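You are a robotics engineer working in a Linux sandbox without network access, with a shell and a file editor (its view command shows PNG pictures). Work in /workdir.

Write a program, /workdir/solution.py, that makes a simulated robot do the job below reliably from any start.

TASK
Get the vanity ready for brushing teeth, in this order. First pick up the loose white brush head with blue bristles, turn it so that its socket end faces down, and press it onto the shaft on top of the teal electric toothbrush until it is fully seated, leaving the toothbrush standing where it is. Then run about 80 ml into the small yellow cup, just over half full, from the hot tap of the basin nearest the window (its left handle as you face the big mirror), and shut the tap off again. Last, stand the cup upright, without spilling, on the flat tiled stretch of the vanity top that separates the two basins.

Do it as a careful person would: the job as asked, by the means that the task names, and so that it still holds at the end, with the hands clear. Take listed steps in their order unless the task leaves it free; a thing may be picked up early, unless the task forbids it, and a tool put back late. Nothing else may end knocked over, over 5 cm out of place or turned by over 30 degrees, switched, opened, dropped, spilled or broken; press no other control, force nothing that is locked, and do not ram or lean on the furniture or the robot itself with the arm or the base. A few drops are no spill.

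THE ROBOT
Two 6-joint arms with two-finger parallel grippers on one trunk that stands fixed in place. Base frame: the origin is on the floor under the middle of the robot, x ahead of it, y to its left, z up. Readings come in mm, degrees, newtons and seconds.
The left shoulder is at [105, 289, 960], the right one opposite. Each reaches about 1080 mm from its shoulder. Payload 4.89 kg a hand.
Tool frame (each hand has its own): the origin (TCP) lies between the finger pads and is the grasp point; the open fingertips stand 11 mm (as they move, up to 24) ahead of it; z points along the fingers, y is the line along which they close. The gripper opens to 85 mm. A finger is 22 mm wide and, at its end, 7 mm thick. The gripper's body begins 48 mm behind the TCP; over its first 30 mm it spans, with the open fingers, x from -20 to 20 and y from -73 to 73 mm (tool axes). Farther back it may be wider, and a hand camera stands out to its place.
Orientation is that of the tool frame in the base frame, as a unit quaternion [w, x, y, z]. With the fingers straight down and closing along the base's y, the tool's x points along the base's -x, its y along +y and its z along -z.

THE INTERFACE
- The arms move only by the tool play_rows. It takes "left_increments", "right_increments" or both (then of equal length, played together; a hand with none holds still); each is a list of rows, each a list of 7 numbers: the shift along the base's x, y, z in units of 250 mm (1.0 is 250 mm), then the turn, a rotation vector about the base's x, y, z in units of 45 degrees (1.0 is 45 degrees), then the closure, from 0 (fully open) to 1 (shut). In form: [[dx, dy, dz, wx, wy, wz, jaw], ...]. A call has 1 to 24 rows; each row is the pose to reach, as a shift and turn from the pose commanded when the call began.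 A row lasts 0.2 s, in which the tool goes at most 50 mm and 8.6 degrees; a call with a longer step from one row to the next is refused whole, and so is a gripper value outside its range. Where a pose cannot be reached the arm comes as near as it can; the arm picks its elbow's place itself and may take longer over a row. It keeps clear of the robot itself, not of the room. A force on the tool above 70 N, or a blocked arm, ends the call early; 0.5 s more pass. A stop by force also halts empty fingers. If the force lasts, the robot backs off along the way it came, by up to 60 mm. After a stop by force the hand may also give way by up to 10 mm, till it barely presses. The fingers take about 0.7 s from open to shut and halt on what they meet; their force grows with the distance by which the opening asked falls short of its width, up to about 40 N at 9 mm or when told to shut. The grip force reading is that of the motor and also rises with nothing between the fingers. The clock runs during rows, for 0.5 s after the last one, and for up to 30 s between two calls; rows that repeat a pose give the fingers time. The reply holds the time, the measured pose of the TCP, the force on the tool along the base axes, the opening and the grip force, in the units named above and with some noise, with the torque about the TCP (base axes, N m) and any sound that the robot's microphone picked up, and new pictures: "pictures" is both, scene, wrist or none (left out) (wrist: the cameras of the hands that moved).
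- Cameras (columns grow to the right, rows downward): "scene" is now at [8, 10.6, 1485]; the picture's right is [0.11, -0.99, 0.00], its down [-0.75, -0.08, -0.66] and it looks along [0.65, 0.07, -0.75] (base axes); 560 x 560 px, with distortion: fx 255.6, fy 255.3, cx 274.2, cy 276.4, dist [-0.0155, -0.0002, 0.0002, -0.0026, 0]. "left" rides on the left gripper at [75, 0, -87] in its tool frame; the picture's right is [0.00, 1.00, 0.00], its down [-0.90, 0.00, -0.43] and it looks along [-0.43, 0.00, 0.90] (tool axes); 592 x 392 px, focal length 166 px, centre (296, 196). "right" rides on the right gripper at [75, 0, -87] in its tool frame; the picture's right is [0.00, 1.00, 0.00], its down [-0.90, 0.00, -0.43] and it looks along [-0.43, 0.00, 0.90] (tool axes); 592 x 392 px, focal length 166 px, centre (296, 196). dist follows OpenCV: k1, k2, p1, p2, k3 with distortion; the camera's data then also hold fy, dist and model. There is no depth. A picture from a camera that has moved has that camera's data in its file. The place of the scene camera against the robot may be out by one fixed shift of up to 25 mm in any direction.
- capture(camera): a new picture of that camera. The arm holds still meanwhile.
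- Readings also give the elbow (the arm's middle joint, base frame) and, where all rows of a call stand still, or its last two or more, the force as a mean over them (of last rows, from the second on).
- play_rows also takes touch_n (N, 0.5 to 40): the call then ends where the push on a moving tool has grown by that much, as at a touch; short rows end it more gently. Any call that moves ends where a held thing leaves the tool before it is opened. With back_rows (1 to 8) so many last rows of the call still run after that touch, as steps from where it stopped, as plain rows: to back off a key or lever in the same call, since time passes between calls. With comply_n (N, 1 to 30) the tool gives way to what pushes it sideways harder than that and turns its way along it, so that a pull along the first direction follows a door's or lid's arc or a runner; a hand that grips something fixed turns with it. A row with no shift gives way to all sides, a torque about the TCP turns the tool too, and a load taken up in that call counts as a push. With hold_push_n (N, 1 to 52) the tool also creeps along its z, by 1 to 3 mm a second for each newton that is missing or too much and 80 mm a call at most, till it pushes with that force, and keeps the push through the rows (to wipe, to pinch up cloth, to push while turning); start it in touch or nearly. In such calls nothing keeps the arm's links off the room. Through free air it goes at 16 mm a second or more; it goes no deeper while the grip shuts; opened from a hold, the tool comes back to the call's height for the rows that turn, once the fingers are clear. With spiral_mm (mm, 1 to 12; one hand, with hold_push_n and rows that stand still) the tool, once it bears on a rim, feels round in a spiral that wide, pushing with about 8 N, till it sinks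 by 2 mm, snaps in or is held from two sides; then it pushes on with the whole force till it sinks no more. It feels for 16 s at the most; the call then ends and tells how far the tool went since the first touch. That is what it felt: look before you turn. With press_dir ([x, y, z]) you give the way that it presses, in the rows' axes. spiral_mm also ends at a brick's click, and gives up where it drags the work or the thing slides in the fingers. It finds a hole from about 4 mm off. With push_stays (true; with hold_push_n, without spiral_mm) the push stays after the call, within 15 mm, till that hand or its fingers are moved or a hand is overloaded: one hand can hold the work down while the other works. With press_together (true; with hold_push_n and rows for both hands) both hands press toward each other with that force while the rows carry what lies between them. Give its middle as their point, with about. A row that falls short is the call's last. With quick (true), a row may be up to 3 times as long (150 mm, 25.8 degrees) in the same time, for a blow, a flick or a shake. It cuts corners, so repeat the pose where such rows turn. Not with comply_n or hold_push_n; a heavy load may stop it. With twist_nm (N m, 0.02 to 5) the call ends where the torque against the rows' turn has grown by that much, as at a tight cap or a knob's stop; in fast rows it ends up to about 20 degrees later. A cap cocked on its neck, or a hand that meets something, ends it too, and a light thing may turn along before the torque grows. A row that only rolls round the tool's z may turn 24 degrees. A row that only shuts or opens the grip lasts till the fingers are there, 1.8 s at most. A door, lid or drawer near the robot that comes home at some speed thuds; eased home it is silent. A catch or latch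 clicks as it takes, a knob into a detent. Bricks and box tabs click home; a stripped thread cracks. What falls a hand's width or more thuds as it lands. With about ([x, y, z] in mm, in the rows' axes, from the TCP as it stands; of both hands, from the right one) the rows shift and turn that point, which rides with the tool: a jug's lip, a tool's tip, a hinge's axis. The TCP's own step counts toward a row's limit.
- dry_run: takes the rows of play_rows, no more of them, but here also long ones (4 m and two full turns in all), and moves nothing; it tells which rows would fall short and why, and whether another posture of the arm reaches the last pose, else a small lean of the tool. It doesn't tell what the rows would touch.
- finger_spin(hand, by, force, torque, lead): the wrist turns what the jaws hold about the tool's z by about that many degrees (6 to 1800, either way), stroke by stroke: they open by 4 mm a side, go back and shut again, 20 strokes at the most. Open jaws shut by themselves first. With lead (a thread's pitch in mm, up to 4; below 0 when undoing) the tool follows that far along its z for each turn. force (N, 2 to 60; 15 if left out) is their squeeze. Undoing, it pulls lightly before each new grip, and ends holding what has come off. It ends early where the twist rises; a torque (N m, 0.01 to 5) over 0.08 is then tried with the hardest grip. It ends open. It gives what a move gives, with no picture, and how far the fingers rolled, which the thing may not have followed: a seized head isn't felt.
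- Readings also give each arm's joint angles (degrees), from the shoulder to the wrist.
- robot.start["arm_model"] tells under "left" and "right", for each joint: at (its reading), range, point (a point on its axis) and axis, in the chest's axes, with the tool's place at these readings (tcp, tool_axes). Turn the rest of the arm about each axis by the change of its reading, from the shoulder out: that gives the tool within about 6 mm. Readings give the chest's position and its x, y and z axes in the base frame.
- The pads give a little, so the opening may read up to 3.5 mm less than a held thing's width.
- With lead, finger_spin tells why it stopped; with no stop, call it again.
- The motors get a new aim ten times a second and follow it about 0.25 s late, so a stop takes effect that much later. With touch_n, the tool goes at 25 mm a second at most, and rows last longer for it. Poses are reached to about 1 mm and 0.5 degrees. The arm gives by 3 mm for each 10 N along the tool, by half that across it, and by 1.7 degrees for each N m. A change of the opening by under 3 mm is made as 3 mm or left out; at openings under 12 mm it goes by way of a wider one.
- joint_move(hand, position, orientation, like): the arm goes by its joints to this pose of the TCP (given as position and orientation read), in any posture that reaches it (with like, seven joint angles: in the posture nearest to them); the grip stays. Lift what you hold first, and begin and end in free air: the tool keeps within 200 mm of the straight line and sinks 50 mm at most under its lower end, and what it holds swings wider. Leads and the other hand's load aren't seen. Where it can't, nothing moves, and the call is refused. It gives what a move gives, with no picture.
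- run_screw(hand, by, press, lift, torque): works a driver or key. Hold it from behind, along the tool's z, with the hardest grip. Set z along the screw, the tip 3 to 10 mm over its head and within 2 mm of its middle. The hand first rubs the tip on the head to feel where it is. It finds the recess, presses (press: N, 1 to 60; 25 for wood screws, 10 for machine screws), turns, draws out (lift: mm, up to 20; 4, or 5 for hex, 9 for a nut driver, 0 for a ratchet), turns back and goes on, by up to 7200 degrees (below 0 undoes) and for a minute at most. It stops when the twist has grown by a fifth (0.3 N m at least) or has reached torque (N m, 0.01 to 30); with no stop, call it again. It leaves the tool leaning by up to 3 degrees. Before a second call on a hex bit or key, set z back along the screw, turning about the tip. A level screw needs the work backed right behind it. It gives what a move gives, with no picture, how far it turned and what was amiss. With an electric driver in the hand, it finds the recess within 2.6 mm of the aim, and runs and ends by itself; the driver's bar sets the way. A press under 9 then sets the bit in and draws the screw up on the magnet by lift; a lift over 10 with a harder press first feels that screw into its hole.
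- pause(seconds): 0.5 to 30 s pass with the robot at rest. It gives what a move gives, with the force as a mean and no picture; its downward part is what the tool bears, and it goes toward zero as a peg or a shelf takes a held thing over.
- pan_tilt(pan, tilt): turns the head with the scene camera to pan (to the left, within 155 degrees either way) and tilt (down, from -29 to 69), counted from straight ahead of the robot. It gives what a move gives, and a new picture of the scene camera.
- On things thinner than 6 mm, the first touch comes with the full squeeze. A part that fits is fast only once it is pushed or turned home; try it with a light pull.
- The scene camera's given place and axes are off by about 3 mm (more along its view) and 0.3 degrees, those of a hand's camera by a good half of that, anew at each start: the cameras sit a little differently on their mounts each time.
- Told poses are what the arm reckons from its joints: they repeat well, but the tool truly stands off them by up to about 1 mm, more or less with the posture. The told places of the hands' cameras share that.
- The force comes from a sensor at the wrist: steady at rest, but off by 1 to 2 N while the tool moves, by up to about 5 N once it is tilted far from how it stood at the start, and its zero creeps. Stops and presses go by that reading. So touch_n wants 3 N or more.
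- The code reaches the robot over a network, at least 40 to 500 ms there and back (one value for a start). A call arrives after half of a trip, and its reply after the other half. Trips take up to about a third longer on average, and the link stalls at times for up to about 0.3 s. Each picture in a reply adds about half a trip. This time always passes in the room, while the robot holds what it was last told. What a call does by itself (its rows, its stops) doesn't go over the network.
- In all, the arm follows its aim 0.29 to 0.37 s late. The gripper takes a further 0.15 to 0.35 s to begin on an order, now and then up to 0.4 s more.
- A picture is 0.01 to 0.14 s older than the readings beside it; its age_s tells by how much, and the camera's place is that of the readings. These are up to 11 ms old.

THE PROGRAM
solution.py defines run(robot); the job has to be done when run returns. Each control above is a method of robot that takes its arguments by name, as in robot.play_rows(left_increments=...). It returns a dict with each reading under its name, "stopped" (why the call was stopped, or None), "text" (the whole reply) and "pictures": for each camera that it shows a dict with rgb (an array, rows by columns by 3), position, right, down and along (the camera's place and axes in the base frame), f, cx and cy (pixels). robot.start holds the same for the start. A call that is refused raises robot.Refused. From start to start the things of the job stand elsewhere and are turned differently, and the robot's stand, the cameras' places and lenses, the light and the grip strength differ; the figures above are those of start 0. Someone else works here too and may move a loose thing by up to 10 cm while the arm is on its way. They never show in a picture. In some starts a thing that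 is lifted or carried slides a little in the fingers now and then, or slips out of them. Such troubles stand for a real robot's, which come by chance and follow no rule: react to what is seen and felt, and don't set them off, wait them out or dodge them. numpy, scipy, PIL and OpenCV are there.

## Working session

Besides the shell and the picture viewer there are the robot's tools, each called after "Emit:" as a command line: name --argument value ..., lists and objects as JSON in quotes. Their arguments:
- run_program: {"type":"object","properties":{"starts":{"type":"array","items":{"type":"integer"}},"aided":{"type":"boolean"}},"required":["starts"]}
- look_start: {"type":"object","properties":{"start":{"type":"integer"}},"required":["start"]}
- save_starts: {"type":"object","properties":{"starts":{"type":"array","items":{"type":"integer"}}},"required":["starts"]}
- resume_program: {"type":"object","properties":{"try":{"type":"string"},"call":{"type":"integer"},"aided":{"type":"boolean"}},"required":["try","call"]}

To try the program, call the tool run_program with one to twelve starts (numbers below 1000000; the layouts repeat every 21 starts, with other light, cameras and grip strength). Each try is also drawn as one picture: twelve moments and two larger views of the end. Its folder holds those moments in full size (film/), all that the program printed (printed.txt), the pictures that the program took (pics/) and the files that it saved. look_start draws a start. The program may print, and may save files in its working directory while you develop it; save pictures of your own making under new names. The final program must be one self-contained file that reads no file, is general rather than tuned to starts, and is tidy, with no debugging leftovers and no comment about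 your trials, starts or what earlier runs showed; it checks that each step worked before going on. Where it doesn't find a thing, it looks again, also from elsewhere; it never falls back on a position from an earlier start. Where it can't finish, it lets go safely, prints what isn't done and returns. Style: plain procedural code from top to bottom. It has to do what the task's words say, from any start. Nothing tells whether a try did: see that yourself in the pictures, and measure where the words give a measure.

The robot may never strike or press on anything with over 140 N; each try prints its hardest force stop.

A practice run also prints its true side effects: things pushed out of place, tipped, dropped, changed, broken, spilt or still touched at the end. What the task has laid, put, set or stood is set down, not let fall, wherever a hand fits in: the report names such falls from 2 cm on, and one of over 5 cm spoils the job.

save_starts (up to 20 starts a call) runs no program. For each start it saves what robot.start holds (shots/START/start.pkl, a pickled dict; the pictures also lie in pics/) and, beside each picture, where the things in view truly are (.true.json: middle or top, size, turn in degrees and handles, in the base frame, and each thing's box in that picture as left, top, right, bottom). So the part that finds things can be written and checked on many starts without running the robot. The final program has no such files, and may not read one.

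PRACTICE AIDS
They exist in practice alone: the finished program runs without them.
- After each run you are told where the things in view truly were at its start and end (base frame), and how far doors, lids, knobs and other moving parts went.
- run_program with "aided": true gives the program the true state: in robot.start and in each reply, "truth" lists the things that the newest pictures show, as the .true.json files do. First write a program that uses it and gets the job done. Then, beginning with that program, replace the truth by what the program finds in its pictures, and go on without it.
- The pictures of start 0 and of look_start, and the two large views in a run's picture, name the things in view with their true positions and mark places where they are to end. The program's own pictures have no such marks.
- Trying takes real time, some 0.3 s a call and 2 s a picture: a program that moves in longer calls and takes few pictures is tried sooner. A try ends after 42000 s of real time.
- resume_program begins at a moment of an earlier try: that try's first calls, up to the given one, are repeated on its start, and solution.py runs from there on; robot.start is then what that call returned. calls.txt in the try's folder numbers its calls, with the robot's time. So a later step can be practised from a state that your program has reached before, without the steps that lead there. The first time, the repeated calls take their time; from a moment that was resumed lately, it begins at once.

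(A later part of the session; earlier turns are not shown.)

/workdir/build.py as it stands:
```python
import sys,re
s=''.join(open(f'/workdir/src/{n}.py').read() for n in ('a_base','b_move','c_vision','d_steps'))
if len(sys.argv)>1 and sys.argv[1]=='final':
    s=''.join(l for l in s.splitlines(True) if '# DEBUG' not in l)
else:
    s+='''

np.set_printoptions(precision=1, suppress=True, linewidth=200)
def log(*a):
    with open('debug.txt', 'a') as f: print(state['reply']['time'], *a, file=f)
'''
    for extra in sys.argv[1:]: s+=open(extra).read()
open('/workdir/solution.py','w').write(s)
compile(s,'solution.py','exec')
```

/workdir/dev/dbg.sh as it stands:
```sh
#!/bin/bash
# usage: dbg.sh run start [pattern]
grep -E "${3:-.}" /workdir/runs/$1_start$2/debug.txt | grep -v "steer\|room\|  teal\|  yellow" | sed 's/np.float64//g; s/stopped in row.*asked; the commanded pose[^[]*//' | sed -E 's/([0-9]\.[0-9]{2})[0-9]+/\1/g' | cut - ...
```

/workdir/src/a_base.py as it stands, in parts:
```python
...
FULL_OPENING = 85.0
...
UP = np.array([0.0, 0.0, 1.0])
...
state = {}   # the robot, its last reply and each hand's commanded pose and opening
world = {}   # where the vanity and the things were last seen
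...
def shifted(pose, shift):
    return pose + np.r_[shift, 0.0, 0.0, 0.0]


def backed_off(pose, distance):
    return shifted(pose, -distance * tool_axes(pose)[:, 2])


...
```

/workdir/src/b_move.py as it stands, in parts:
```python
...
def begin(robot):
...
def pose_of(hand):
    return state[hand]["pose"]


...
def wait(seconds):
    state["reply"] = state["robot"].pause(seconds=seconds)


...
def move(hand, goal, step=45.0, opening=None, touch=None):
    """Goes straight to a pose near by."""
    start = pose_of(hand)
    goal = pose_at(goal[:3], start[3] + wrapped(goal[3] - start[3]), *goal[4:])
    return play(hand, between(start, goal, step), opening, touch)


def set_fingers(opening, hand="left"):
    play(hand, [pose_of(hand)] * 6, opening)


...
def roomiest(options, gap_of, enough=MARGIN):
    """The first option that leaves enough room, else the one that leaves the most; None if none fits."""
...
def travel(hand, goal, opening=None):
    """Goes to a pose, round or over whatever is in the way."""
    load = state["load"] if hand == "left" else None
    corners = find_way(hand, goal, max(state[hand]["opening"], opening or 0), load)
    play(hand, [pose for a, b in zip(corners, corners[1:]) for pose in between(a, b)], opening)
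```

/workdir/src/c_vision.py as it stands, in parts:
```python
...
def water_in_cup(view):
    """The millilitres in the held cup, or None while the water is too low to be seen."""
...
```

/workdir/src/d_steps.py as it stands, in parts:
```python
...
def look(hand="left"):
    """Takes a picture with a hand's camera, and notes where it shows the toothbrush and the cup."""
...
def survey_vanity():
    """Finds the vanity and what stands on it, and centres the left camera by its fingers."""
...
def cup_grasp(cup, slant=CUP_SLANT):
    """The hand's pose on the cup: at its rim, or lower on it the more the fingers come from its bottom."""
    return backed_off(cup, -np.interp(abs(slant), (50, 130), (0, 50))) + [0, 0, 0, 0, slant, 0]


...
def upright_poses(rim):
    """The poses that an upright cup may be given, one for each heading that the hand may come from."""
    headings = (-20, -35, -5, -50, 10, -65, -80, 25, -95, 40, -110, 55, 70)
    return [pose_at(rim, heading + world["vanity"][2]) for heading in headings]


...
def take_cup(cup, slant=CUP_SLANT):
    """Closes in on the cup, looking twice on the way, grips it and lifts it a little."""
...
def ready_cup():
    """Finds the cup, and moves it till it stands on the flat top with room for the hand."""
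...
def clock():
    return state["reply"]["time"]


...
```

Emit:
run_program --starts '[3,4,6,7,13,17]'

```text
start 3: the program ran to its end; ended at 270 s after 162 calls; force stops 0; side effects: none; picture: runs/024_start3/film.png
truly, at the start (base frame, mm): electric toothbrush middle [487.0, 211.0, 996.0], turned 137.0 degrees; rinse cup middle [715.0, 83.0, 948.0], turned -10.0 degrees; vanity top top [720.0, -60.0, 913.0], turned 0.0 degrees; orange cleaning cloth middle [627.0, -101.0, 945.0], its own corners [[594.0, -234.0, 916.0], [742.0, -111.0, 916.0], [684.0, -11.0, 916.0], [494.0, -50.0, 916.0]], 57% lying open; grey cleaning cloth middle [529.0, 337.0, 926.0], its own corners [[425.0, 253.0, 867.0], [670.0, 289.0, 933.0], [667.0, 368.0, 895.0], [413.0, 414.0, 874.0]], 36% lying open; worn toothbrush head middle [615.0, 187.0, 920.0], turned 90.0 degrees
truly, at the end (base frame, mm): electric toothbrush middle [485.0, 213.0, 996.0], turned 139.0 degrees; rinse cup middle [864.0, 140.0, 948.0], turned -10.0 degrees; vanity top top [720.0, -60.0, 913.0], turned 0.0 degrees; worn toothbrush head middle [483.0, 211.0, 1098.0], turned -55.0 degrees; orange cleaning cloth middle [627.0, -101.0, 945.0], its own corners [[594.0, -234.0, 916.0], [742.0, -111.0, 916.0], [684.0, -11.0, 916.0], [494.0, -50.0, 916.0]], 57% lying open; grey cleaning cloth middle [529.0, 337.0, 926.0], its own corners [[425.0, 253.0, 867.0], [670.0, 289.0, 933.0], [667.0, 368.0, 895.0], [413.0, 414.0, 874.0]], 36% lying open; dish soap bottle lid middle [733.0, -312.0, 1107.0], turned to -0.0 degrees (shut 0.0, open 150.0)
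truly, parts that move: dish soap bottle lid turns from 0 (shut) to 150 (open) degrees: -0 at the start, -0 to -0 on the way, -0 at the end; window side cold tap turns from 0 (shut) to 80 (open) degrees: 0 at the start, 0 to 0 on the way, 0 at the end; window side hot tap turns from 0 (shut) to 80 (open) degrees: 0 at the start, 0 to 8.8 on the way, 0 at the end; electric toothbrush start button slides from 0 (shut) to 2 (open) mm: -0 at the start, -0 to -0 on the way, -0 at the end; window side drain stopper slides from 0 (shut) to 8 (open) mm: 0 at the start, 0 to 0 on the way, 0 at the end; window side top vanity drawer slides from 0 (shut) to 350 (open) mm: 0 at the start, 0 to 0 on the way, 0 at the end; window side drain lift rod slides from 0 (shut) to 24 (open) mm: -0 at the start, -0 to -0 on the way, -0 at the end
Trouble: the cup is no longer where it was
The cup holds about 78 ml.
Done.

start 4: the program ran to its end; ended at 211 s after 133 calls; force stops 0; side effects: none; picture: runs/024_start4/film.png
truly, at the start (base frame, mm): electric toothbrush middle [700.0, 89.0, 996.0], turned 64.0 degrees; rinse cup middle [716.0, 189.0, 948.0], turned -4.0 degrees; vanity top top [720.0, -10.0, 913.0], turned 0.0 degrees; grey cleaning cloth middle [529.0, 387.0, 926.0], its own corners [[425.0, 303.0, 867.0], [670.0, 339.0, 933.0], [667.0, 418.0, 895.0], [413.0, 464.0, 874.0]], 36% lying open; dish soap bottle lid middle [702.0, -262.0, 1107.0], turned to -0.0 degrees (shut 0.0, open 150.0); dish soap bottle middle [703.0, -262.0, 1008.0], turned -62.0 degrees; measuring tub lid middle [524.0, -888.0, 1118.0], turned -60.0 degrees; worn toothbrush head middle [615.0, 237.0, 920.0], turned 90.0 degrees
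truly, at the end (base frame, mm): electric toothbrush middle [700.0, 89.0, 996.0], turned 64.0 degrees; rinse cup middle [863.0, 192.0, 948.0], turned 10.0 degrees; vanity top top [720.0, -10.0, 913.0], turned 0.0 degrees; worn toothbrush head middle [698.0, 88.0, 1098.0], turned -60.0 degrees; electric toothbrush start button middle [715.0, 82.0, 1013.0], slid to -0.0 (shut 0.0, open 2.0); dish soap bottle lid middle [702.0, -262.0, 1107.0], turned to -0.0 degrees (shut 0.0, open 150.0); orange cleaning cloth middle [627.0, -51.0, 945.0], its own corners [[594.0, -184.0, 916.0], [742.0, -61.0, 916.0], [684.0, 39.0, 916.0], [494.0, 0.0, 916.0]], 57% lying open; grey cleaning cloth middle [529.0, 387.0, 926.0], its own corners [[425.0, 303.0, 867.0], [670.0, 339.0, 933.0], [667.0, 418.0, 895.0], [413.0, 464.0, 874.0]], 36% lying open; dish soap bottle middle [703.0, -262.0, 1008.0], turned -62.0 degrees
truly, parts that move: dish soap bottle lid turns from 0 (shut) to 150 (open) degrees: -0 at the start, -0 to -0 on the way, -0 at the end; window side cold tap turns from 0 (shut) to 80 (open) degrees: 0 at the start, 0 to 0 on the way, 0 at the end; window side drain stopper slides from 0 (shut) to 8 (open) mm: 0 at the start, 0 to 0 on the way, 0 at the end; window side top vanity drawer slides from 0 (shut) to 350 (open) mm: 0 at the start, 0 to 0 on the way, 0 at the end; window side drain lift rod slides from 0 (shut) to 24 (open) mm: -0 at the start, -0 to -0 on the way, -0 at the end; window side hot tap turns from 0 (shut) to 80 (open) degrees: 0 at the start, 0 to 8.6 on the way, 0 at the end; electric toothbrush start button slides from 0 (shut) to 2 (open) mm: -0 at the start, -0 to -0 on the way, -0 at the end
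The cup holds about 89 ml.
Done.

start 6: the program ran to its end; ended at 240 s after 140 calls; force stops 0; side effects: none; picture: runs/024_start6/film.png
truly, at the start (base frame, mm): electric toothbrush middle [539.0, 87.0, 996.0], turned 76.0 degrees; rinse cup middle [867.0, 164.0, 948.0], turned 39.0 degrees; vanity top top [720.0, -10.0, 913.0], turned 0.0 degrees; orange cleaning cloth middle [627.0, -51.0, 945.0], its own corners [[594.0, -184.0, 916.0], [742.0, -61.0, 916.0], [684.0, 39.0, 916.0], [494.0, 0.0, 916.0]], 57% lying open; grey cleaning cloth middle [529.0, 387.0, 926.0], its own corners [[425.0, 303.0, 867.0], [670.0, 339.0, 933.0], [667.0, 418.0, 895.0], [413.0, 464.0, 874.0]], 36% lying open; worn toothbrush head middle [615.0, 237.0, 920.0], turned 90.0 degrees
truly, at the end (base frame, mm): electric toothbrush middle [539.0, 87.0, 996.0], turned 76.0 degrees; rinse cup middle [863.0, 184.0, 948.0], turned 27.0 degrees; vanity top top [720.0, -10.0, 913.0], turned 0.0 degrees; worn toothbrush head middle [538.0, 85.0, 1098.0], turned -38.0 degrees; orange cleaning cloth middle [627.0, -51.0, 945.0], its own corners [[594.0, -184.0, 916.0], [742.0, -61.0, 916.0], [684.0, 39.0, 916.0], [494.0, 0.0, 916.0]], 57% lying open; grey cleaning cloth middle [529.0, 387.0, 926.0], its own corners [[425.0, 303.0, 867.0], [670.0, 339.0, 933.0], [667.0, 418.0, 895.0], [413.0, 464.0, 874.0]], 36% lying open; dish soap bottle lid middle [730.0, -262.0, 1107.0], turned to -0.0 degrees (shut 0.0, open 150.0)
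truly, parts that move: dish soap bottle lid turns from 0 (shut) to 150 (open) degrees: -0 at the start, -0 to -0 on the way, -0 at the end; window side cold tap turns from 0 (shut) to 80 (open) degrees: 0 at the start, 0 to 0 on the way, 0 at the end; window side drain stopper slides from 0 (shut) to 8 (open) mm: 0 at the start, 0 to 0 on the way, 0 at the end; electric toothbrush start button slides from 0 (shut) to 2 (open) mm: -0 at the start, -0 to -0 on the way, -0 at the end; window side top vanity drawer slides from 0 (shut) to 350 (open) mm: 0 at the start, 0 to 0 on the way, 0 at the end; window side drain lift rod slides from 0 (shut) to 24 (open) mm: -0 at the start, -0 to -0 on the way, -0 at the end; window side hot tap turns from 0 (shut) to 80 (open) degrees: 0 at the start, 0 to 9.6 on the way, 0 at the end
The cup holds about 80 ml.
Done.

start 7: the program ran to its end; ended at 261 s after 158 calls; force stops 0; side effects: none; picture: runs/024_start7/film.png
truly, at the start (base frame, mm): electric toothbrush middle [599.0, 82.0, 996.0], turned 15.0 degrees; rinse cup middle [736.0, 228.0, 948.0], turned 93.0 degrees; orange cleaning cloth middle [627.0, -101.0, 945.0], its own corners [[594.0, -234.0, 916.0], [742.0, -111.0, 916.0], [684.0, -11.0, 916.0], [494.0, -50.0, 916.0]], 57% lying open; grey cleaning cloth middle [529.0, 337.0, 926.0], its own corners [[425.0, 253.0, 867.0], [670.0, 289.0, 933.0], [667.0, 368.0, 895.0], [413.0, 414.0, 874.0]], 36% lying open; worn toothbrush head middle [615.0, 187.0, 920.0], turned 90.0 degrees
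truly, at the end (base frame, mm): electric toothbrush middle [599.0, 82.0, 996.0], turned 14.0 degrees; rinse cup middle [868.0, 134.0, 948.0], turned 77.0 degrees; vanity top top [720.0, -60.0, 913.0], turned 0.0 degrees; worn toothbrush head middle [601.0, 83.0, 1098.0], turned 122.0 degrees; orange cleaning cloth middle [627.0, -101.0, 945.0], its own corners [[594.0, -234.0, 916.0], [742.0, -111.0, 916.0], [684.0, -11.0, 916.0], [494.0, -50.0, 916.0]], 57% lying open; grey cleaning cloth middle [529.0, 337.0, 926.0], its own corners [[425.0, 253.0, 867.0], [670.0, 289.0, 933.0], [667.0, 368.0, 895.0], [413.0, 414.0, 874.0]], 36% lying open
truly, parts that move: window side cold tap turns from 0 (shut) to 80 (open) degrees: 0 at the start, 0 to 0 on the way, 0 at the end; window side hot tap turns from 0 (shut) to 80 (open) degrees: 0 at the start, 0 to 9.9 on the way, 0 at the end; window side drain stopper slides from 0 (shut) to 8 (open) mm: 0 at the start, 0 to 0 on the way, 0 at the end; window side top vanity drawer slides from 0 (shut) to 350 (open) mm: 0 at the start, 0 to 0 on the way, 0 at the end; dish soap bottle lid turns from 0 (shut) to 150 (open) degrees: -0 at the start, -0 to -0 on the way, -0 at the end; electric toothbrush start button slides from 0 (shut) to 2 (open) mm: -0 at the start, -0 to -0 on the way, -0 at the end; window side drain lift rod slides from 0 (shut) to 24 (open) mm: -0 at the start, -0 to -0 on the way, -0 at the end
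Trouble: stopped in row 5 (left hand): the held thing left the tool; the commanded pose is now the measured one
The cup holds about 86 ml.
Done.

start 13: the program ran to its end; ended at 300 s after 157 calls; force stops 0; side effects: none; picture: runs/024_start13/film.png
truly, at the start (base frame, mm): electric toothbrush middle [569.0, 87.0, 996.0], turned -109.0 degrees; rinse cup middle [797.0, 99.0, 948.0], turned 0.0 degrees; vanity top top [670.0, -60.0, 913.0], turned 0.0 degrees; orange cleaning cloth middle [577.0, -101.0, 945.0], its own corners [[544.0, -234.0, 916.0], [692.0, -111.0, 916.0], [634.0, -11.0, 916.0], [444.0, -50.0, 916.0]], 57% lying open; grey cleaning cloth middle [479.0, 337.0, 926.0], its own corners [[375.0, 253.0, 867.0], [620.0, 289.0, 933.0], [617.0, 368.0, 895.0], [363.0, 414.0, 874.0]], 36% lying open; worn toothbrush head middle [565.0, 187.0, 920.0], turned 90.0 degrees
truly, at the end (base frame, mm): electric toothbrush middle [569.0, 87.0, 996.0], turned -109.0 degrees; rinse cup middle [814.0, 139.0, 948.0], turned -6.0 degrees; vanity top top [670.0, -60.0, 913.0], turned 0.0 degrees; worn toothbrush head middle [571.0, 88.0, 1098.0], turned 128.0 degrees; orange cleaning cloth middle [577.0, -101.0, 945.0], its own corners [[544.0, -234.0, 916.0], [692.0, -111.0, 916.0], [634.0, -11.0, 916.0], [444.0, -50.0, 916.0]], 57% lying open; grey cleaning cloth middle [479.0, 337.0, 926.0], its own corners [[375.0, 253.0, 867.0], [620.0, 289.0, 933.0], [617.0, 368.0, 895.0], [363.0, 414.0, 874.0]], 36% lying open; dish soap bottle lid middle [755.0, -312.0, 1107.0], turned to -0.0 degrees (shut 0.0, open 150.0)
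truly, parts that move: dish soap bottle lid turns from 0 (shut) to 150 (open) degrees: -0 at the start, -0 to -0 on the way, -0 at the end; window side cold tap turns from 0 (shut) to 80 (open) degrees: 0 at the start, 0 to 0 on the way, 0 at the end; window side hot tap turns from 0 (shut) to 80 (open) degrees: 0 at the start, 0 to 9.4 on the way, 0 at the end; electric toothbrush start button slides from 0 (shut) to 2 (open) mm: -0 at the start, -0 to -0 on the way, -0 at the end; window side drain stopper slides from 0 (shut) to 8 (open) mm: 0 at the start, 0 to 0 on the way, 0 at the end; window side top vanity drawer slides from 0 (shut) to 350 (open) mm: 0 at the start, 0 to 0 on the way, 0 at the end; window side drain lift rod slides from 0 (shut) to 24 (open) mm: -0 at the start, -0 to -0 on the way, -0 at the end
Trouble: stopped in row 4 (left hand): the held thing left the tool; the commanded pose is now the measured one
The cup holds about 82 ml.
Done.

start 17: the program ran to its end; ended at 302 s after 158 calls; force stops 0; side effects: none; picture: runs/024_start17/film.png
truly, at the start (base frame, mm): electric toothbrush middle [779.0, -21.0, 996.0], turned 49.0 degrees; rinse cup middle [862.0, 227.0, 948.0], turned -32.0 degrees; vanity top top [720.0, -60.0, 913.0], turned 0.0 degrees; grey cleaning cloth middle [529.0, 337.0, 926.0], its own corners [[425.0, 253.0, 867.0], [670.0, 289.0, 933.0], [667.0, 368.0, 895.0], [413.0, 414.0, 874.0]], 36% lying open
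truly, at the end (base frame, mm): electric toothbrush middle [780.0, -20.0, 996.0], turned 49.0 degrees; rinse cup middle [867.0, 145.0, 948.0], turned -59.0 degrees; vanity top top [720.0, -60.0, 913.0], turned 0.0 degrees; worn toothbrush head middle [778.0, -22.0, 1098.0], turned -53.0 degrees; orange cleaning cloth middle [627.0, -101.0, 945.0], its own corners [[594.0, -234.0, 916.0], [742.0, -111.0, 916.0], [684.0, -11.0, 916.0], [494.0, -50.0, 916.0]], 57% lying open; grey cleaning cloth middle [529.0, 337.0, 926.0], its own corners [[425.0, 253.0, 867.0], [670.0, 289.0, 933.0], [667.0, 368.0, 895.0], [413.0, 414.0, 874.0]], 36% lying open
truly, parts that move: window side cold tap turns from 0 (shut) to 80 (open) degrees: 0 at the start, 0 to 0 on the way, 0 at the end; window side hot tap turns from 0 (shut) to 80 (open) degrees: 0 at the start, 0 to 7.4 on the way, 0 at the end; dish soap bottle lid turns from 0 (shut) to 150 (open) degrees: -0 at the start, -0 to -0 on the way, -0 at the end; window side drain stopper slides from 0 (shut) to 8 (open) mm: 0 at the start, 0 to 0 on the way, 0 at the end; window side top vanity drawer slides from 0 (shut) to 350 (open) mm: 0 at the start, 0 to 0 on the way, 0 at the end; window side drain lift rod slides from 0 (shut) to 24 (open) mm: -0 at the start, -0 to -0 on the way, -0 at the end
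The cup holds about 86 ml.
Done.
```

```bash
cd /workdir && for s in 3 4 6 7 13 17; do echo == $s; dev/dbg.sh 024 $s "volume|level|cup in hand|stop|poke|sank| way "; done | cut -c1-150 | head -230
```

```text
== 3
34.6 stop left [629.1 190.5 938.1] [-0.7, -0.8, 1.6]
45.0    way 687 22 620 [20. 20.] 1139.0
65.5 stop left [ 478.8  227.8 1123.4] [3.5, 1.8, -3.0]
65.5    poke [0. 0. 0.] [ 0.3 -0.4 -5.3] -2.6 [3.5, 1.8, -3.0]
70.3    sank 5.92
82.1    way 35 19 394 [20. 20.] 1176.0
178.2    way 176 25 646 [20. 12.] 1024.0
184.1    cup in hand [-0.7  0.6 -1.3] 0.99 35.0 [82 80 81 80 81 73 67 66 66 68 70 74 78 82 84 83 84]
201.5    cup in hand [-1.1  0.1 -0.9] 0.99 35.25 [76 48 78 79 78 71 65 63 67 67 70 73 77 81 82 82 83]
201.5 volume None flow 4.91
207.8    cup in hand [-1.   0.1 -0.8] 0.99 35.5 [77 38 26 26 48 68 65 63 63 64 67 72 75 77 81 81 81]
207.8    level 44.5
207.8 volume 78.38 flow 4.91
207.8    way 191 18 468 [12. 20.] 1024.0
215.1 stop left [892.1 287.2 984.4] [1.9, 1.0, -0.3]
255.5    cup in hand [-0.1  0.3 -0. ] 0.98 36.0 [61 16  9 10 44 78 77 77 76 76 78 74 72 77 81 84]
255.5    level 44.5
255.5 volume in hand 78.38
255.5    way 9 9 160 [20. 20.] 998.0
260.6 stop left [863.  139.8 983.7] [1.2, 1.2, -0.2]
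== 4
24.9 stop left [626.7 238.7 937.9] [-0.2, 0.3, 0.7]
34.7    way 53 21 546 [20. 20.] 1127.0
52.0 stop left [ 691.9  106.4 1120.6] [2.4, 0.4, 3.8]
52.0    poke [0. 0. 0.] [-0.2  0.2 -1.4] 3.0 [2.4, 0.4, 3.8]
56.5    sank 6.83
118.3    way 183 22 579 [20. 12.] 1036.0
123.6    cup in hand [ 1.5  0.3 -2.1] 0.97 36.25 [88 83 80 80 81 77 75 68 66 68 68 72 76 78 80 83]
142.4    cup in hand [ 1.5  0.4 -1.9] 0.98 36.0 [79 59 56 78 77 76 72 68 66 68 67 71 68 72 80 82]
142.4 volume None flow 4.20
149.3    cup in hand [ 1.4  0.3 -1.9] 0.98 36.0 [77 61 40 41 40 59 69 67 62 66 69 71 75 78 79 80]
149.3    level 46.0
149.3 volume 81.98 flow 4.20
149.3    way 191 18 468 [12. 20.] 1024.0
156.4 stop left [890.4 340.2 983.1] [0.9, -0.7, 2.4]
197.1    cup in hand [ 0.1 -0.4 -1.5] 0.98 35.25 [41  6  5  6  6  6  6 69 74 78 78 82 83 83 78 79 84]
197.1    level 48.75
197.1 volume in hand 88.72
197.1    way 9 9 160 [20. 20.] 998.0
202.1 stop left [861.7 192.4 982.9] [0.3, -0.9, 1.2]
== 6
30.4 stop left [629.3 239.2 938.3] [-1.1, -0.8, 1.5]
41.0    way 230 18 489 [20. 20.] 1127.0
60.6 stop left [ 524.9   99.9 1124.5] [-0.6, 0.6, 1.3]
60.6    poke [0. 0. 0.] [-0.3 -0.1 -2.4] 1.2 [-0.6, 0.6, 1.3]
65.5    sank 6.70
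76.8    way 20 17 365 [20. 20.] 1224.0
149.1    way 246 24 626 [20. 12.] 1024.0
155.1    cup in hand [ 0.2  0.1 -0.3] 0.98 36.5 [86 85 83 81 73 64 59 59 60 62 64 67 76 78 82 82]
170.4    cup in hand [ 0.1 -0.2 -0.1] 0.98 36.5 [45 75 82 81 74 65 60 59 60 63 65 67 74 77 80 81]
170.4 volume None flow 5.18
177.0    cup in hand [ 0.2 -0.1 -0.2] 0.98 36.5 [28  4  2  7 57 64 60 59 58 61 63 67 74 77 80 81]
177.0    level 44.75
177.0 volume 78.98 flow 5.18
177.0    way 191 18 468 [12. 20.] 1024.0
184.5 stop left [892.4 330.  983.8] [0.6, 0.5, 0.9]
225.4    cup in hand [-1.1  0.5  1.1] 0.99 36.25 [37  7  9  7 12 77 81 80 76 77 78 78 80 81 85 84]
225.4    level 45.25
225.4 volume in hand 80.17
225.4    way 9 9 160 [20. 20.] 998.0
230.8 stop left [863.1 182.3 983.2] [0.1, 0.5, 0.5]
== 7
31.6 stop left [625.4 189.2 938.1] [-0.6, 0.7, 2.2]
42.0    way 85 18 488 [20. 20.] 1127.0
44.2 stop left stopped in row 5 (left hand): the held thing left the tool; the commanded pose is now the measured one [568.9 173.  989.5] [1.0, 0.8, -
68.7 stop left [589.6 205.1 938. ] [0.2, 0.3, 1.5]
78.7    way 193 19 511 [20. 20.] 1127.0
103.8 stop left [ 585.2   95.4 1120. ] [2.0, 0.0, -2.2]
103.8    poke [0. 0. 0.] [ 0.2  0.6 -7.1] -2.6 [2.0, 0.0, -2.2]
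108.5    sank 6.82
172.0    way 60 18 453 [15. 12.] 1024.0
176.3    cup in hand [-1.2  0.9  1.9] 0.97 38.0 [83 79 78 78 79 78 73 75 75 75 77 77 77 82 82]
192.9    cup in hand [-1.   0.3  2.8] 0.97 38.25 [84 52 79 78 76 75 72 73 74 75 76 76 78 79 79]
192.9 volume None flow 5.23
199.2    cup in hand [-1.4  0.2  2.8] 0.97 38.0 [79 44 28 30 46 73 71 72 74 75 76 76 80 81 81]
199.2    level 46.75
199.2 volume 83.80 flow 5.23
199.2    way 191 18 468 [12. 20.] 1024.0
206.6 stop left [890.5 284.4 985.9] [1.2, 0.0, 0.2]
246.3    cup in hand [-2.5  0.7  3.6] 0.98 37.75 [71 23 16 22 28 71 82 80 80 81 82 84 84 84 84 84]
246.3    level 47.5
246.3 volume in hand 85.63
246.3    way 9 9 160 [20. 20.] 998.0
251.6 stop left [862.7 136.1 983.2] [1.1, 0.1, -0.5]
== 13
25.1    way 15 9 230 [20. 17.] 1159.0
40.2 stop left [576.7 188.1 938.2] [-1.0, 0.8, 1.1]
51.2    way 177 18 498 [20. 20.] 1127.0
53.7 stop left stopped in row 4 (left hand): the held thing left the tool; the commanded pose is now the measured one [528.4 181.7 998.1] [-0.1, -0.1,
84.9 stop left [553.7 220.3 938.2] [-1.0, 0.3, 1.6]
95.9    way 140 19 505 [20. 20.] 1127.0
115.8 stop left [ 555.   100.2 1120.8] [1.3, -0.1, 3.0]
115.8    poke [0. 0. 0.] [-0.1  0.4 -8.2] 2.3 [1.3, -0.1, 3.0]
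121.2    sank 6.68
134.3    way 18 14 305 [20. 20.] 1220.0
196.6    way 203 25 646 [20. 12.] 1024.0
202.9    cup in hand [-0.8 -0.3 -0. ] 0.99 36.5 [85 84 79 77 75 73 68 71 71 71 75 83 83 82 84 85]
219.4    cup in hand [-0.9 -0.1  0.6] 0.98 37.25 [91 85 79 78 78 68 66 66 69 74 79 77 79 82 80 80]
219.4 volume None flow 4.90
226.5    cup in hand [-0.8 -0.5  0.5] 0.98 37.0 [49 30 24 59 73 70 65 64 66 70 76 77 80 77 81 84]
226.5    level 43.0
226.5 volume 74.85 flow 4.90
231.7    cup in hand [-0.7 -0.5  0.4] 0.98 37.0 [35 23 22 26 57 67 59 54 61 67 77 77 79 81 82 80]
231.7    level 45.25
231.7 volume 80.17 flow 4.90
231.7    way 191 18 468 [12. 20.] 1024.0
239.7 stop left [838.9 288.  983.9] [1.1, -0.6, 1.7]
284.2    cup in hand [-1.5 -0.1  1.3] 0.99 36.75 [70 37 11  9 23 68 75 72 76 74 78 80 81 82 85 84]
284.2    level 46.0
284.2 volume in hand 81.98
284.2    way 9 9 160 [20. 20.] 998.0
290.0 stop left [810.5 140.4 983.2] [1.3, -0.7, 0.8]
== 17
31.3 stop left [628.3 189.6 938.3] [-0.2, 0.3, 1.3]
44.7    way 71 22 565 [20. 20.] 1127.0
73.6 stop left [ 774.4   -3.7 1127.2] [-2.7, -2.5, 0.1]
73.6    poke [0. 0. 0.] [-0.2 -0.4  2.4] -1.0 [-2.7, -2.5, 0.1]
77.4    sank 0.12
81.7 stop left [ 774.2   -3.9 1127. ] [-2.9, -1.9, -0.3]
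81.7    poke [ 0.3 -1.3  0. ] [-0.4 -0.6  2.2] 3.6 [-2.9, -1.9, -0.3]
86.8    sank 0.24
92.5 stop left [ 774.7   -1.4 1126.5] [-3.3, -1.9, 0.2]
92.5    poke [-0.3  1.3  0. ] [-0.   1.8  1.8] 7.8 [-3.3, -1.9, 0.2]
98.7    sank 3.23
182.1    way 136 19 496 [20. 12.] 1024.0
187.3    cup in hand [  2.3  -0.7 -11.3] 0.97 30.25 [50 64 72 77 81 83 85 82 80 75 72 68 67 65 66 65 68 70 73]
215.3    cup in hand [  2.1  -0.8 -11.2] 0.97 30.25 [33 34 34 35 41 37 68 81 78 71 70 66 64 65 65 67 68 70 73]
215.3    level 41.5
215.3 volume 71.38 flow 2.69
222.9    cup in hand [  2.1  -0.8 -11.1] 0.97 30.25 [30 30 33 34 37 40 42 39 64 74 70 67 66 66 67 66 68 72 73]
222.9    level 45.5
222.9 volume 80.77 flow 2.69
222.9    way 191 18 468 [12. 20.] 1024.0
231.1 stop left [893.  292.5 992.7] [-1.6, -1.5, 1.1]
284.5    cup in hand [ 2.7 -1.4 -4. ] 0.98 35.0 [42  7  5  6  7  8 35 81 79 80 81 82 85 84 83 84 84]
284.5    level 47.5
284.5 volume in hand 85.63
284.5    way 9 9 160 [20. 20.] 998.0
290.8 stop left [865.6 144.7 982.7] [-1.8, -1.5, 0.5]
```

View /workdir/runs/024_start13/film.png

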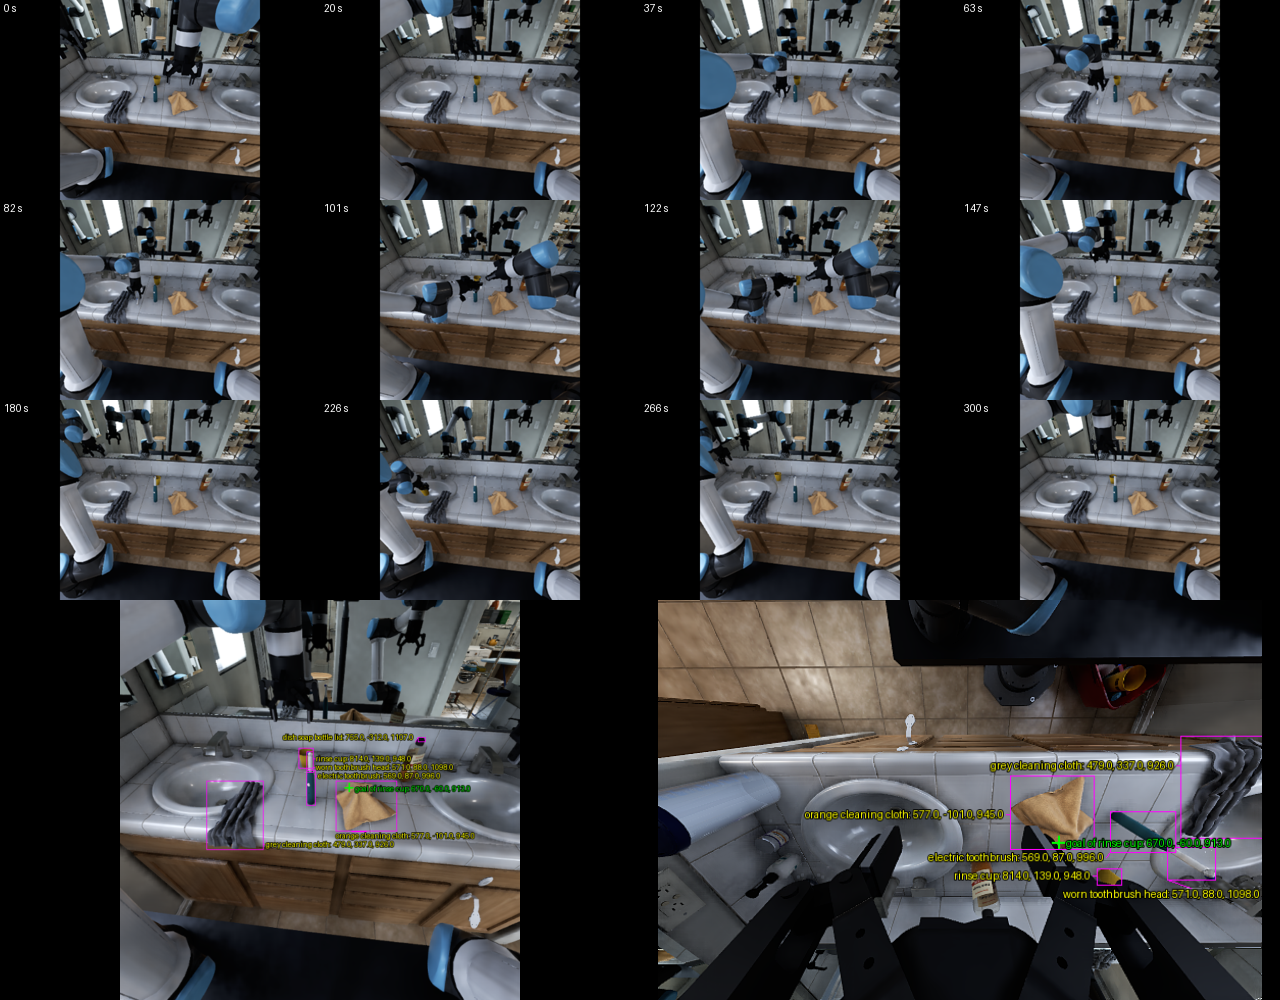

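```bash
cd /workdir && for s in 4 17; do grep -n "capture" runs/024_start$s/calls.txt | tail -8; ls runs/024_start$s/pics | grep png | tail -8; done; cat dev/mont.py
```

```text
97:97 149.4 s capture
103:103 161.6 s capture
105:105 164.0 s capture
115:115 183.2 s capture
118:118 188.4 s capture
120:120 190.1 s capture
125:125 197.1 s capture
131:131 207.3 s capture
119_left.png
126_left.png
128_left.png
140_left.png
144_left.png
146_left.png
151_left.png
158_left.png
122:122 223.3 s capture
128:128 237.8 s capture
130:130 242.0 s capture
140:140 266.5 s capture
143:143 273.1 s capture
145:145 275.6 s capture
150:150 285.0 s capture
156:156 297.5 s capture
151_left.png
158_left.png
160_left.png
172_left.png
175_left.png
177_left.png
183_left.png
190_left.png
import sys,glob
from PIL import Image
def mont(files,out,cols=2,sc=1.5,crop=None):
    ims=[Image.open(f).convert('RGB') for f in files]
    if crop: ims=[i.crop(crop) for i in ims]
    ims=[i.resize((int(i.width*sc),int(i.height*sc)),Image.BICUBIC) for i in ims]
    w=max(i.width for i in ims);h=max(i.height for i in ims)
    M=Image.new('RGB',(w*cols,h*((len(ims)+cols-1)//cols)))
    for k,i in enumerate(ims): M.paste(i,((k%cols)*w,(k//cols)*h))
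    M.save(out)
if __name__=='__main__':
    out,cols,sc=sys.argv[1],int(sys.argv[2]),float(sys.argv[3]); a=sys.argv[4:]; crop=None
    if a[0].startswith('crop='): crop=tuple(map(int,a[0][5:].split(','))); a=a[1:]
    mont(a,out,cols,sc,crop)
```

```bash
cd /workdir && python dev/mont.py /tmp/m.png 2 3 crop=196,130,396,300 runs/024_start4/pics/119_left.png runs/024_start4/pics/151_left.png runs/024_start17/pics/151_left.png runs/024_start17/pics/183_left.png
```

```text
(no output)
```

View /tmp/m.png

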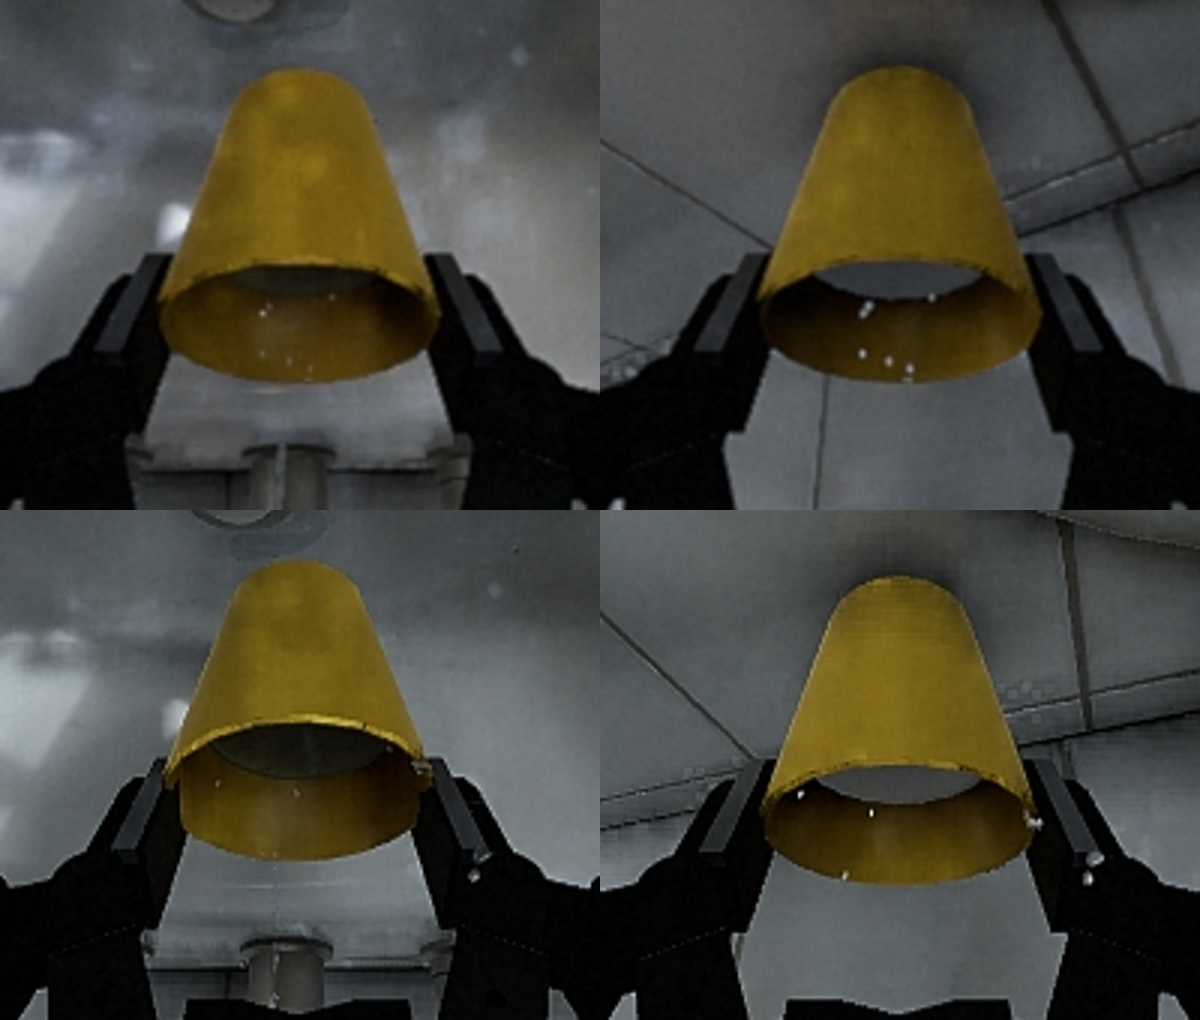

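```bash
cd /workdir && ls runs | tr '\n' ' '; ls runs/024_start4; grep -rIl " ml" runs/00[1-9]* runs/01[0-5]* 2>/dev/null | head -20; ls dev
```

```text
002_start1 004_start0 005_start0 006_start0 007_start0 008_start0 009_start0 010_start0 011_start0 012_start0 013_start0 013_start21 014_start0 014_start1 014_start11 014_start14 014_start18 014_start2 014_start20 014_start3 014_start4 014_start5 014_start6 014_start8 015_start0 015_start1 016_start10 016_start11 016_start14 016_start2 016_start21 016_start3 016_start4 016_start5 016_start8 016_start9 017_start14 018_start14 019_start10 019_start12 019_start13 019_start15 019_start16 019_start17 019_start21 019_start3 019_start4 019_start5 019_start6 019_start7 020_start3 021_start3 022_start3 023_start3 024_start13 024_start17 024_start3 024_start4 024_start6 024_start7 calls.txt
debug.txt
film
film.png
pics
printed.txt
solution.py
runs/015_start0/solution.py
runs/015_start0/printed.txt
runs/015_start1/solution.py
runs/015_start1/printed.txt
data.py
dbg.sh
e1.py
e10.py
e11.py
e12.py
e2.py
e3.py
e4.py
e5.py
e6.py
e7.py
e8.py
e9.py
geo.py
kin.py
lib0.py
m1.py
mock.py
mont.py
t1.py
t2.py
t3.py
t4.py
t5.py
t6.py
t7.py
t8.py
t9.py
```

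```bash
cd /workdir && cat > dev/x_weigh.py <<'EOF'

def fz():
    wait(1.5); wait(6)
    return state["reply"]["left_mean force"][2], clock()

def run(robot):
    begin(robot)
    survey_vanity()
    ready_cup()
    cup = roomiest(upright_poses(world["cup"][:3]), room_at_cup)
    travel("left", backed_off(cup_grasp(cup), 90), FULL_OPENING)
    take_cup(cup)
    top = pose_of("left").copy()
    seq = []
    for k in range(4):
        seq.append(fz()[0])
        if k < 2: print("seen", water_in_cup(look()))
        move("left", shifted(top, -30 * UP), step=2.5, touch=4)
        low = pose_of("left").copy()
        set_fingers(FULL_OPENING)
        move("left", top, step=5)
        seq.append(fz()[0])
        move("left", cup_grasp(cup), step=5)
        set_fingers(50.0)
        move("left", top, step=5)
    seq.append(fz()[0])
    seq = np.array(seq)
    d = np.abs(seq[1:-1] - (seq[:-2] + seq[2:]) / 2) * 1000 / 9.81
    print(list(seq), d, d.mean())
EOF
python build.py dev/x_weigh.py; tail -2 runs/024_start4/calls.txt; tail -1 runs/024_start6/calls.txt
```

```text
132 208.4 s play_rows
133 210.5 s play_rows
140 239.8 s play_rows
```

Emit:
resume_program --try "024_start4" --call 133

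```text
start 4: the program ran to its end; ended at 376 s after 70 calls; force stops 0; side effects: cup is still touched; picture: runs/025_start4/film.png
truly, at the start (base frame, mm): electric toothbrush middle [700.0, 89.0, 996.0], turned 64.0 degrees; rinse cup middle [716.0, 189.0, 948.0], turned -4.0 degrees; vanity top top [720.0, -10.0, 913.0], turned 0.0 degrees; grey cleaning cloth middle [529.0, 387.0, 926.0], its own corners [[425.0, 303.0, 867.0], [670.0, 339.0, 933.0], [667.0, 418.0, 895.0], [413.0, 464.0, 874.0]], 36% lying open; dish soap bottle lid middle [702.0, -262.0, 1107.0], turned to -0.0 degrees (shut 0.0, open 150.0); dish soap bottle middle [703.0, -262.0, 1008.0], turned -62.0 degrees; measuring tub lid middle [524.0, -888.0, 1118.0], turned -60.0 degrees; worn toothbrush head middle [615.0, 237.0, 920.0], turned 90.0 degrees
truly, at the end (base frame, mm): electric toothbrush middle [700.0, 89.0, 996.0], turned 64.0 degrees; rinse cup middle [853.0, 195.0, 962.0], turned 8.0 degrees; worn toothbrush head middle [698.0, 88.0, 1098.0], turned -60.0 degrees; window side cold tap middle [888.0, 474.0, 959.0], turned to 0.0 degrees (shut 0.0, open 80.0); orange cleaning cloth middle [627.0, -51.0, 945.0], its own corners [[594.0, -184.0, 916.0], [742.0, -61.0, 916.0], [684.0, 39.0, 916.0], [494.0, 0.0, 916.0]], 57% lying open; dish soap bottle lid middle [702.0, -262.0, 1107.0], turned to -0.0 degrees (shut 0.0, open 150.0); grey cleaning cloth middle [529.0, 387.0, 926.0], its own corners [[425.0, 303.0, 867.0], [670.0, 339.0, 933.0], [667.0, 418.0, 895.0], [413.0, 464.0, 874.0]], 36% lying open; window side drain lift rod middle [921.0, 583.0, 973.0], slid to -0.0 (shut 0.0, open 24.0); dish soap bottle middle [703.0, -262.0, 1008.0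], turned -62.0 degrees
truly, parts that move: dish soap bottle lid turns from 0 (shut) to 150 (open) degrees: -0 at the start, -0 to -0 on the way, -0 at the end; window side cold tap turns from 0 (shut) to 80 (open) degrees: 0 at the start, 0 to 0 on the way, 0 at the end; window side drain stopper slides from 0 (shut) to 8 (open) mm: 0 at the start, 0 to 0 on the way, 0 at the end; window side top vanity drawer slides from 0 (shut) to 350 (open) mm: 0 at the start, 0 to 0 on the way, 0 at the end; window side hot tap turns from 0 (shut) to 80 (open) degrees: 0 at the start, 0 to 8.6 on the way, 0 at the end; window side drain lift rod slides from 0 (shut) to 24 (open) mm: -0 at the start, -0 to -0 on the way, -0 at the end; electric toothbrush start button slides from 0 (shut) to 2 (open) mm: -0 at the start, -0 to -0 on the way, -0 at the end
seen 88.72900224051378
seen 88.10702970358112
[np.float64(-1.44), np.float64(0.53), np.float64(-0.81), np.float64(0.17), np.float64(-0.19), np.float64(0.22), np.float64(-0.67), np.float64(0.78), np.float64(-0.79)] [168.7 118.2  68.3  39.2  66.3 119.3 153.9] 104.84927916120576
```

Emit:
resume_program --try "024_start4" --call 1

```text
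start 4: the program ran to its end; ended at 164 s after 70 calls; force stops 0; side effects: cup is still touched; picture: runs/026_start4/film.png
truly, at the start (base frame, mm): electric toothbrush middle [700.0, 89.0, 996.0], turned 64.0 degrees; rinse cup middle [716.0, 189.0, 948.0], turned -4.0 degrees; vanity top top [720.0, -10.0, 913.0], turned 0.0 degrees; grey cleaning cloth middle [529.0, 387.0, 926.0], its own corners [[425.0, 303.0, 867.0], [670.0, 339.0, 933.0], [667.0, 418.0, 895.0], [413.0, 464.0, 874.0]], 36% lying open; dish soap bottle lid middle [702.0, -262.0, 1107.0], turned to -0.0 degrees (shut 0.0, open 150.0); dish soap bottle middle [703.0, -262.0, 1008.0], turned -62.0 degrees; measuring tub lid middle [524.0, -888.0, 1118.0], turned -60.0 degrees; worn toothbrush head middle [615.0, 237.0, 920.0], turned 90.0 degrees
truly, at the end (base frame, mm): electric toothbrush middle [700.0, 89.0, 996.0], turned 64.0 degrees; rinse cup middle [700.0, 198.0, 963.0], turned -7.0 degrees; worn toothbrush head middle [615.0, 237.0, 920.0], turned 90.0 degrees; orange cleaning cloth middle [627.0, -51.0, 945.0], its own corners [[594.0, -184.0, 916.0], [742.0, -61.0, 916.0], [684.0, 39.0, 916.0], [494.0, 0.0, 916.0]], 57% lying open; grey cleaning cloth middle [529.0, 387.0, 926.0], its own corners [[425.0, 303.0, 867.0], [670.0, 339.0, 933.0], [667.0, 418.0, 895.0], [413.0, 464.0, 874.0]], 36% lying open; window side cold tap middle [888.0, 474.0, 959.0], turned to 0.0 degrees (shut 0.0, open 80.0); dish soap bottle lid middle [702.0, -262.0, 1107.0], turned to -0.0 degrees (shut 0.0, open 150.0); window side drain stopper middle [685.0, 565.0, 801.0], slid to 0.0 (shut 0.0, open 8.0); window side top vanity drawer middle [612.0, 225.0, 580.0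], slid to 0.0 (shut 0.0, open 350.0); dish soap bottle middle [703.0, -262.0, 1008.0], turned -62.0 degrees
truly, parts that move: dish soap bottle lid turns from 0 (shut) to 150 (open) degrees: -0 at the start, -0 to -0 on the way, -0 at the end; window side cold tap turns from 0 (shut) to 80 (open) degrees: 0 at the start, 0 to 0 on the way, 0 at the end; window side drain lift rod slides from 0 (shut) to 24 (open) mm: -0 at the start, -0 to -0 on the way, -0 at the end; window side drain stopper slides from 0 (shut) to 8 (open) mm: 0 at the start, 0 to 0 on the way, 0 at the end; window side hot tap turns from 0 (shut) to 80 (open) degrees: 0 at the start, 0 to 0 on the way, 0 at the end; window side top vanity drawer slides from 0 (shut) to 350 (open) mm: 0 at the start, 0 to 0 on the way, 0 at the end
seen None
seen None
[np.float64(0.62), np.float64(0.69), np.float64(0.35), np.float64(0.86), np.float64(0.18), np.float64(0.56), np.float64(-0.03), np.float64(0.55), np.float64(0.52)] [20.9 43.3 60.7 54.  49.4 59.6 31.1] 45.58031163535751
```

```bash
cd /workdir && python build.py && grep -v "room\|  teal\|  yellow" runs/024_start17/debug.txt | sed 's/np.float64//g; s/stopped in row.*asked; the commanded pose[^[]*//' | sed -E 's/([0-9]\.[0-9]{2})[0-9]+/\1/g' | cut -c1-150 | awk '$1>44 && $1<105'
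```

```text
44.7    way 71 22 565 [20. 20.] 1127.0
50.9    brush edges [ 0.6 -0.3] 0.07 0
53.7    head edges [18 18] [(1.57), (2.2)]
53.7    sight 0.13 ((1.96), (-0.37), (1.66))
55.6    head edges [18 18] [(-0.54), (0.73)]
55.6    sight 0.13 ((0.00), (0.47), (-0.40))
60.6    brush edges [3.9 3.4] 0.25 3
60.6    holder 3.52 [784.2 -24.8 913. ] [38.5  0.  33.3] 75.0
62.6    steer [-3.5 -0.  -0. ]
63.9    steer [-1.7  0.2 -0. ]
65.1    steer [ 0.9  0.4 -0. ]
66.3    steer [-0.5 -0.7 -0. ]
67.5    steer [ 0.7  0.6 -0. ]
68.7    steer [-0.3 -0.7 -0. ]
70.0    steer [-0.2  0.4 -0. ]
71.2    steer [-0.2  0.3 -0. ]
73.6 stop left [ 774.4   -3.7 1127.2] [-2.7, -2.5, 0.1]
73.6    poke [0. 0. 0.] [-0.2 -0.4  2.4] -1.0 [-2.7, -2.5, 0.1]
74.9    push 1127.1 [-2.5, -2.8, 3.4] []
76.1    push 1126.9 [-2.4, -3.0, 9.7] []
77.4    push 1126.8 [-2.2, -3.3, 13.9] []
77.4    sank 0.12
78.8    steer [ 0.7 -1.6 -0. ]
80.0    steer [ 0.2 -0.2 -0. ]
81.7 stop left [ 774.2   -3.9 1127. ] [-2.9, -1.9, -0.3]
81.7    poke [ 0.3 -1.3  0. ] [-0.4 -0.6  2.2] 3.6 [-2.9, -1.9, -0.3]
83.0    push 1126.9 [-3.1, -1.7, 5.5] []
84.3    push 1126.8 [-3.7, -1.5, 9.4] []
85.5    push 1126.9 [-3.2, -1.4, 13.2] []
86.8    push 1126.4 [-1.6, -2.3, 19.1] []
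86.8    sank 0.24
88.2    steer [ 0.   2.9 -0. ]
89.5    steer [-0.1  0.6 -0. ]
90.9    steer [ 0.1 -0.  -0. ]
92.5 stop left [ 774.7   -1.4 1126.5] [-3.3, -1.9, 0.2]
92.5    poke [-0.3  1.3  0. ] [-0.   1.8  1.8] 7.8 [-3.3, -1.9, 0.2]
93.8    push 1126.2 [-2.2, -2.2, 6.0] []
95.0    push 1126.3 [-2.3, -1.8, 9.3] []
96.3    push 1126.1 [-1.5, -2.6, 15.9] []
97.5    push 1126.0 [-1.4, -2.2, 19.7] []
98.7    push 1122.9 [-2.2, -1.7, 18.5] []
98.7    sank 3.23
99.9    push 1122.7 [-2.3, -0.8, 25.1] []
101.2    push 1113.3 [-4.1, -2.0, 10.3] []
102.4    push 1112.7 [-4.1, -1.4, 14.1] []
103.7    push 1111.6 [-4.8, -1.9, 17.9] []
```

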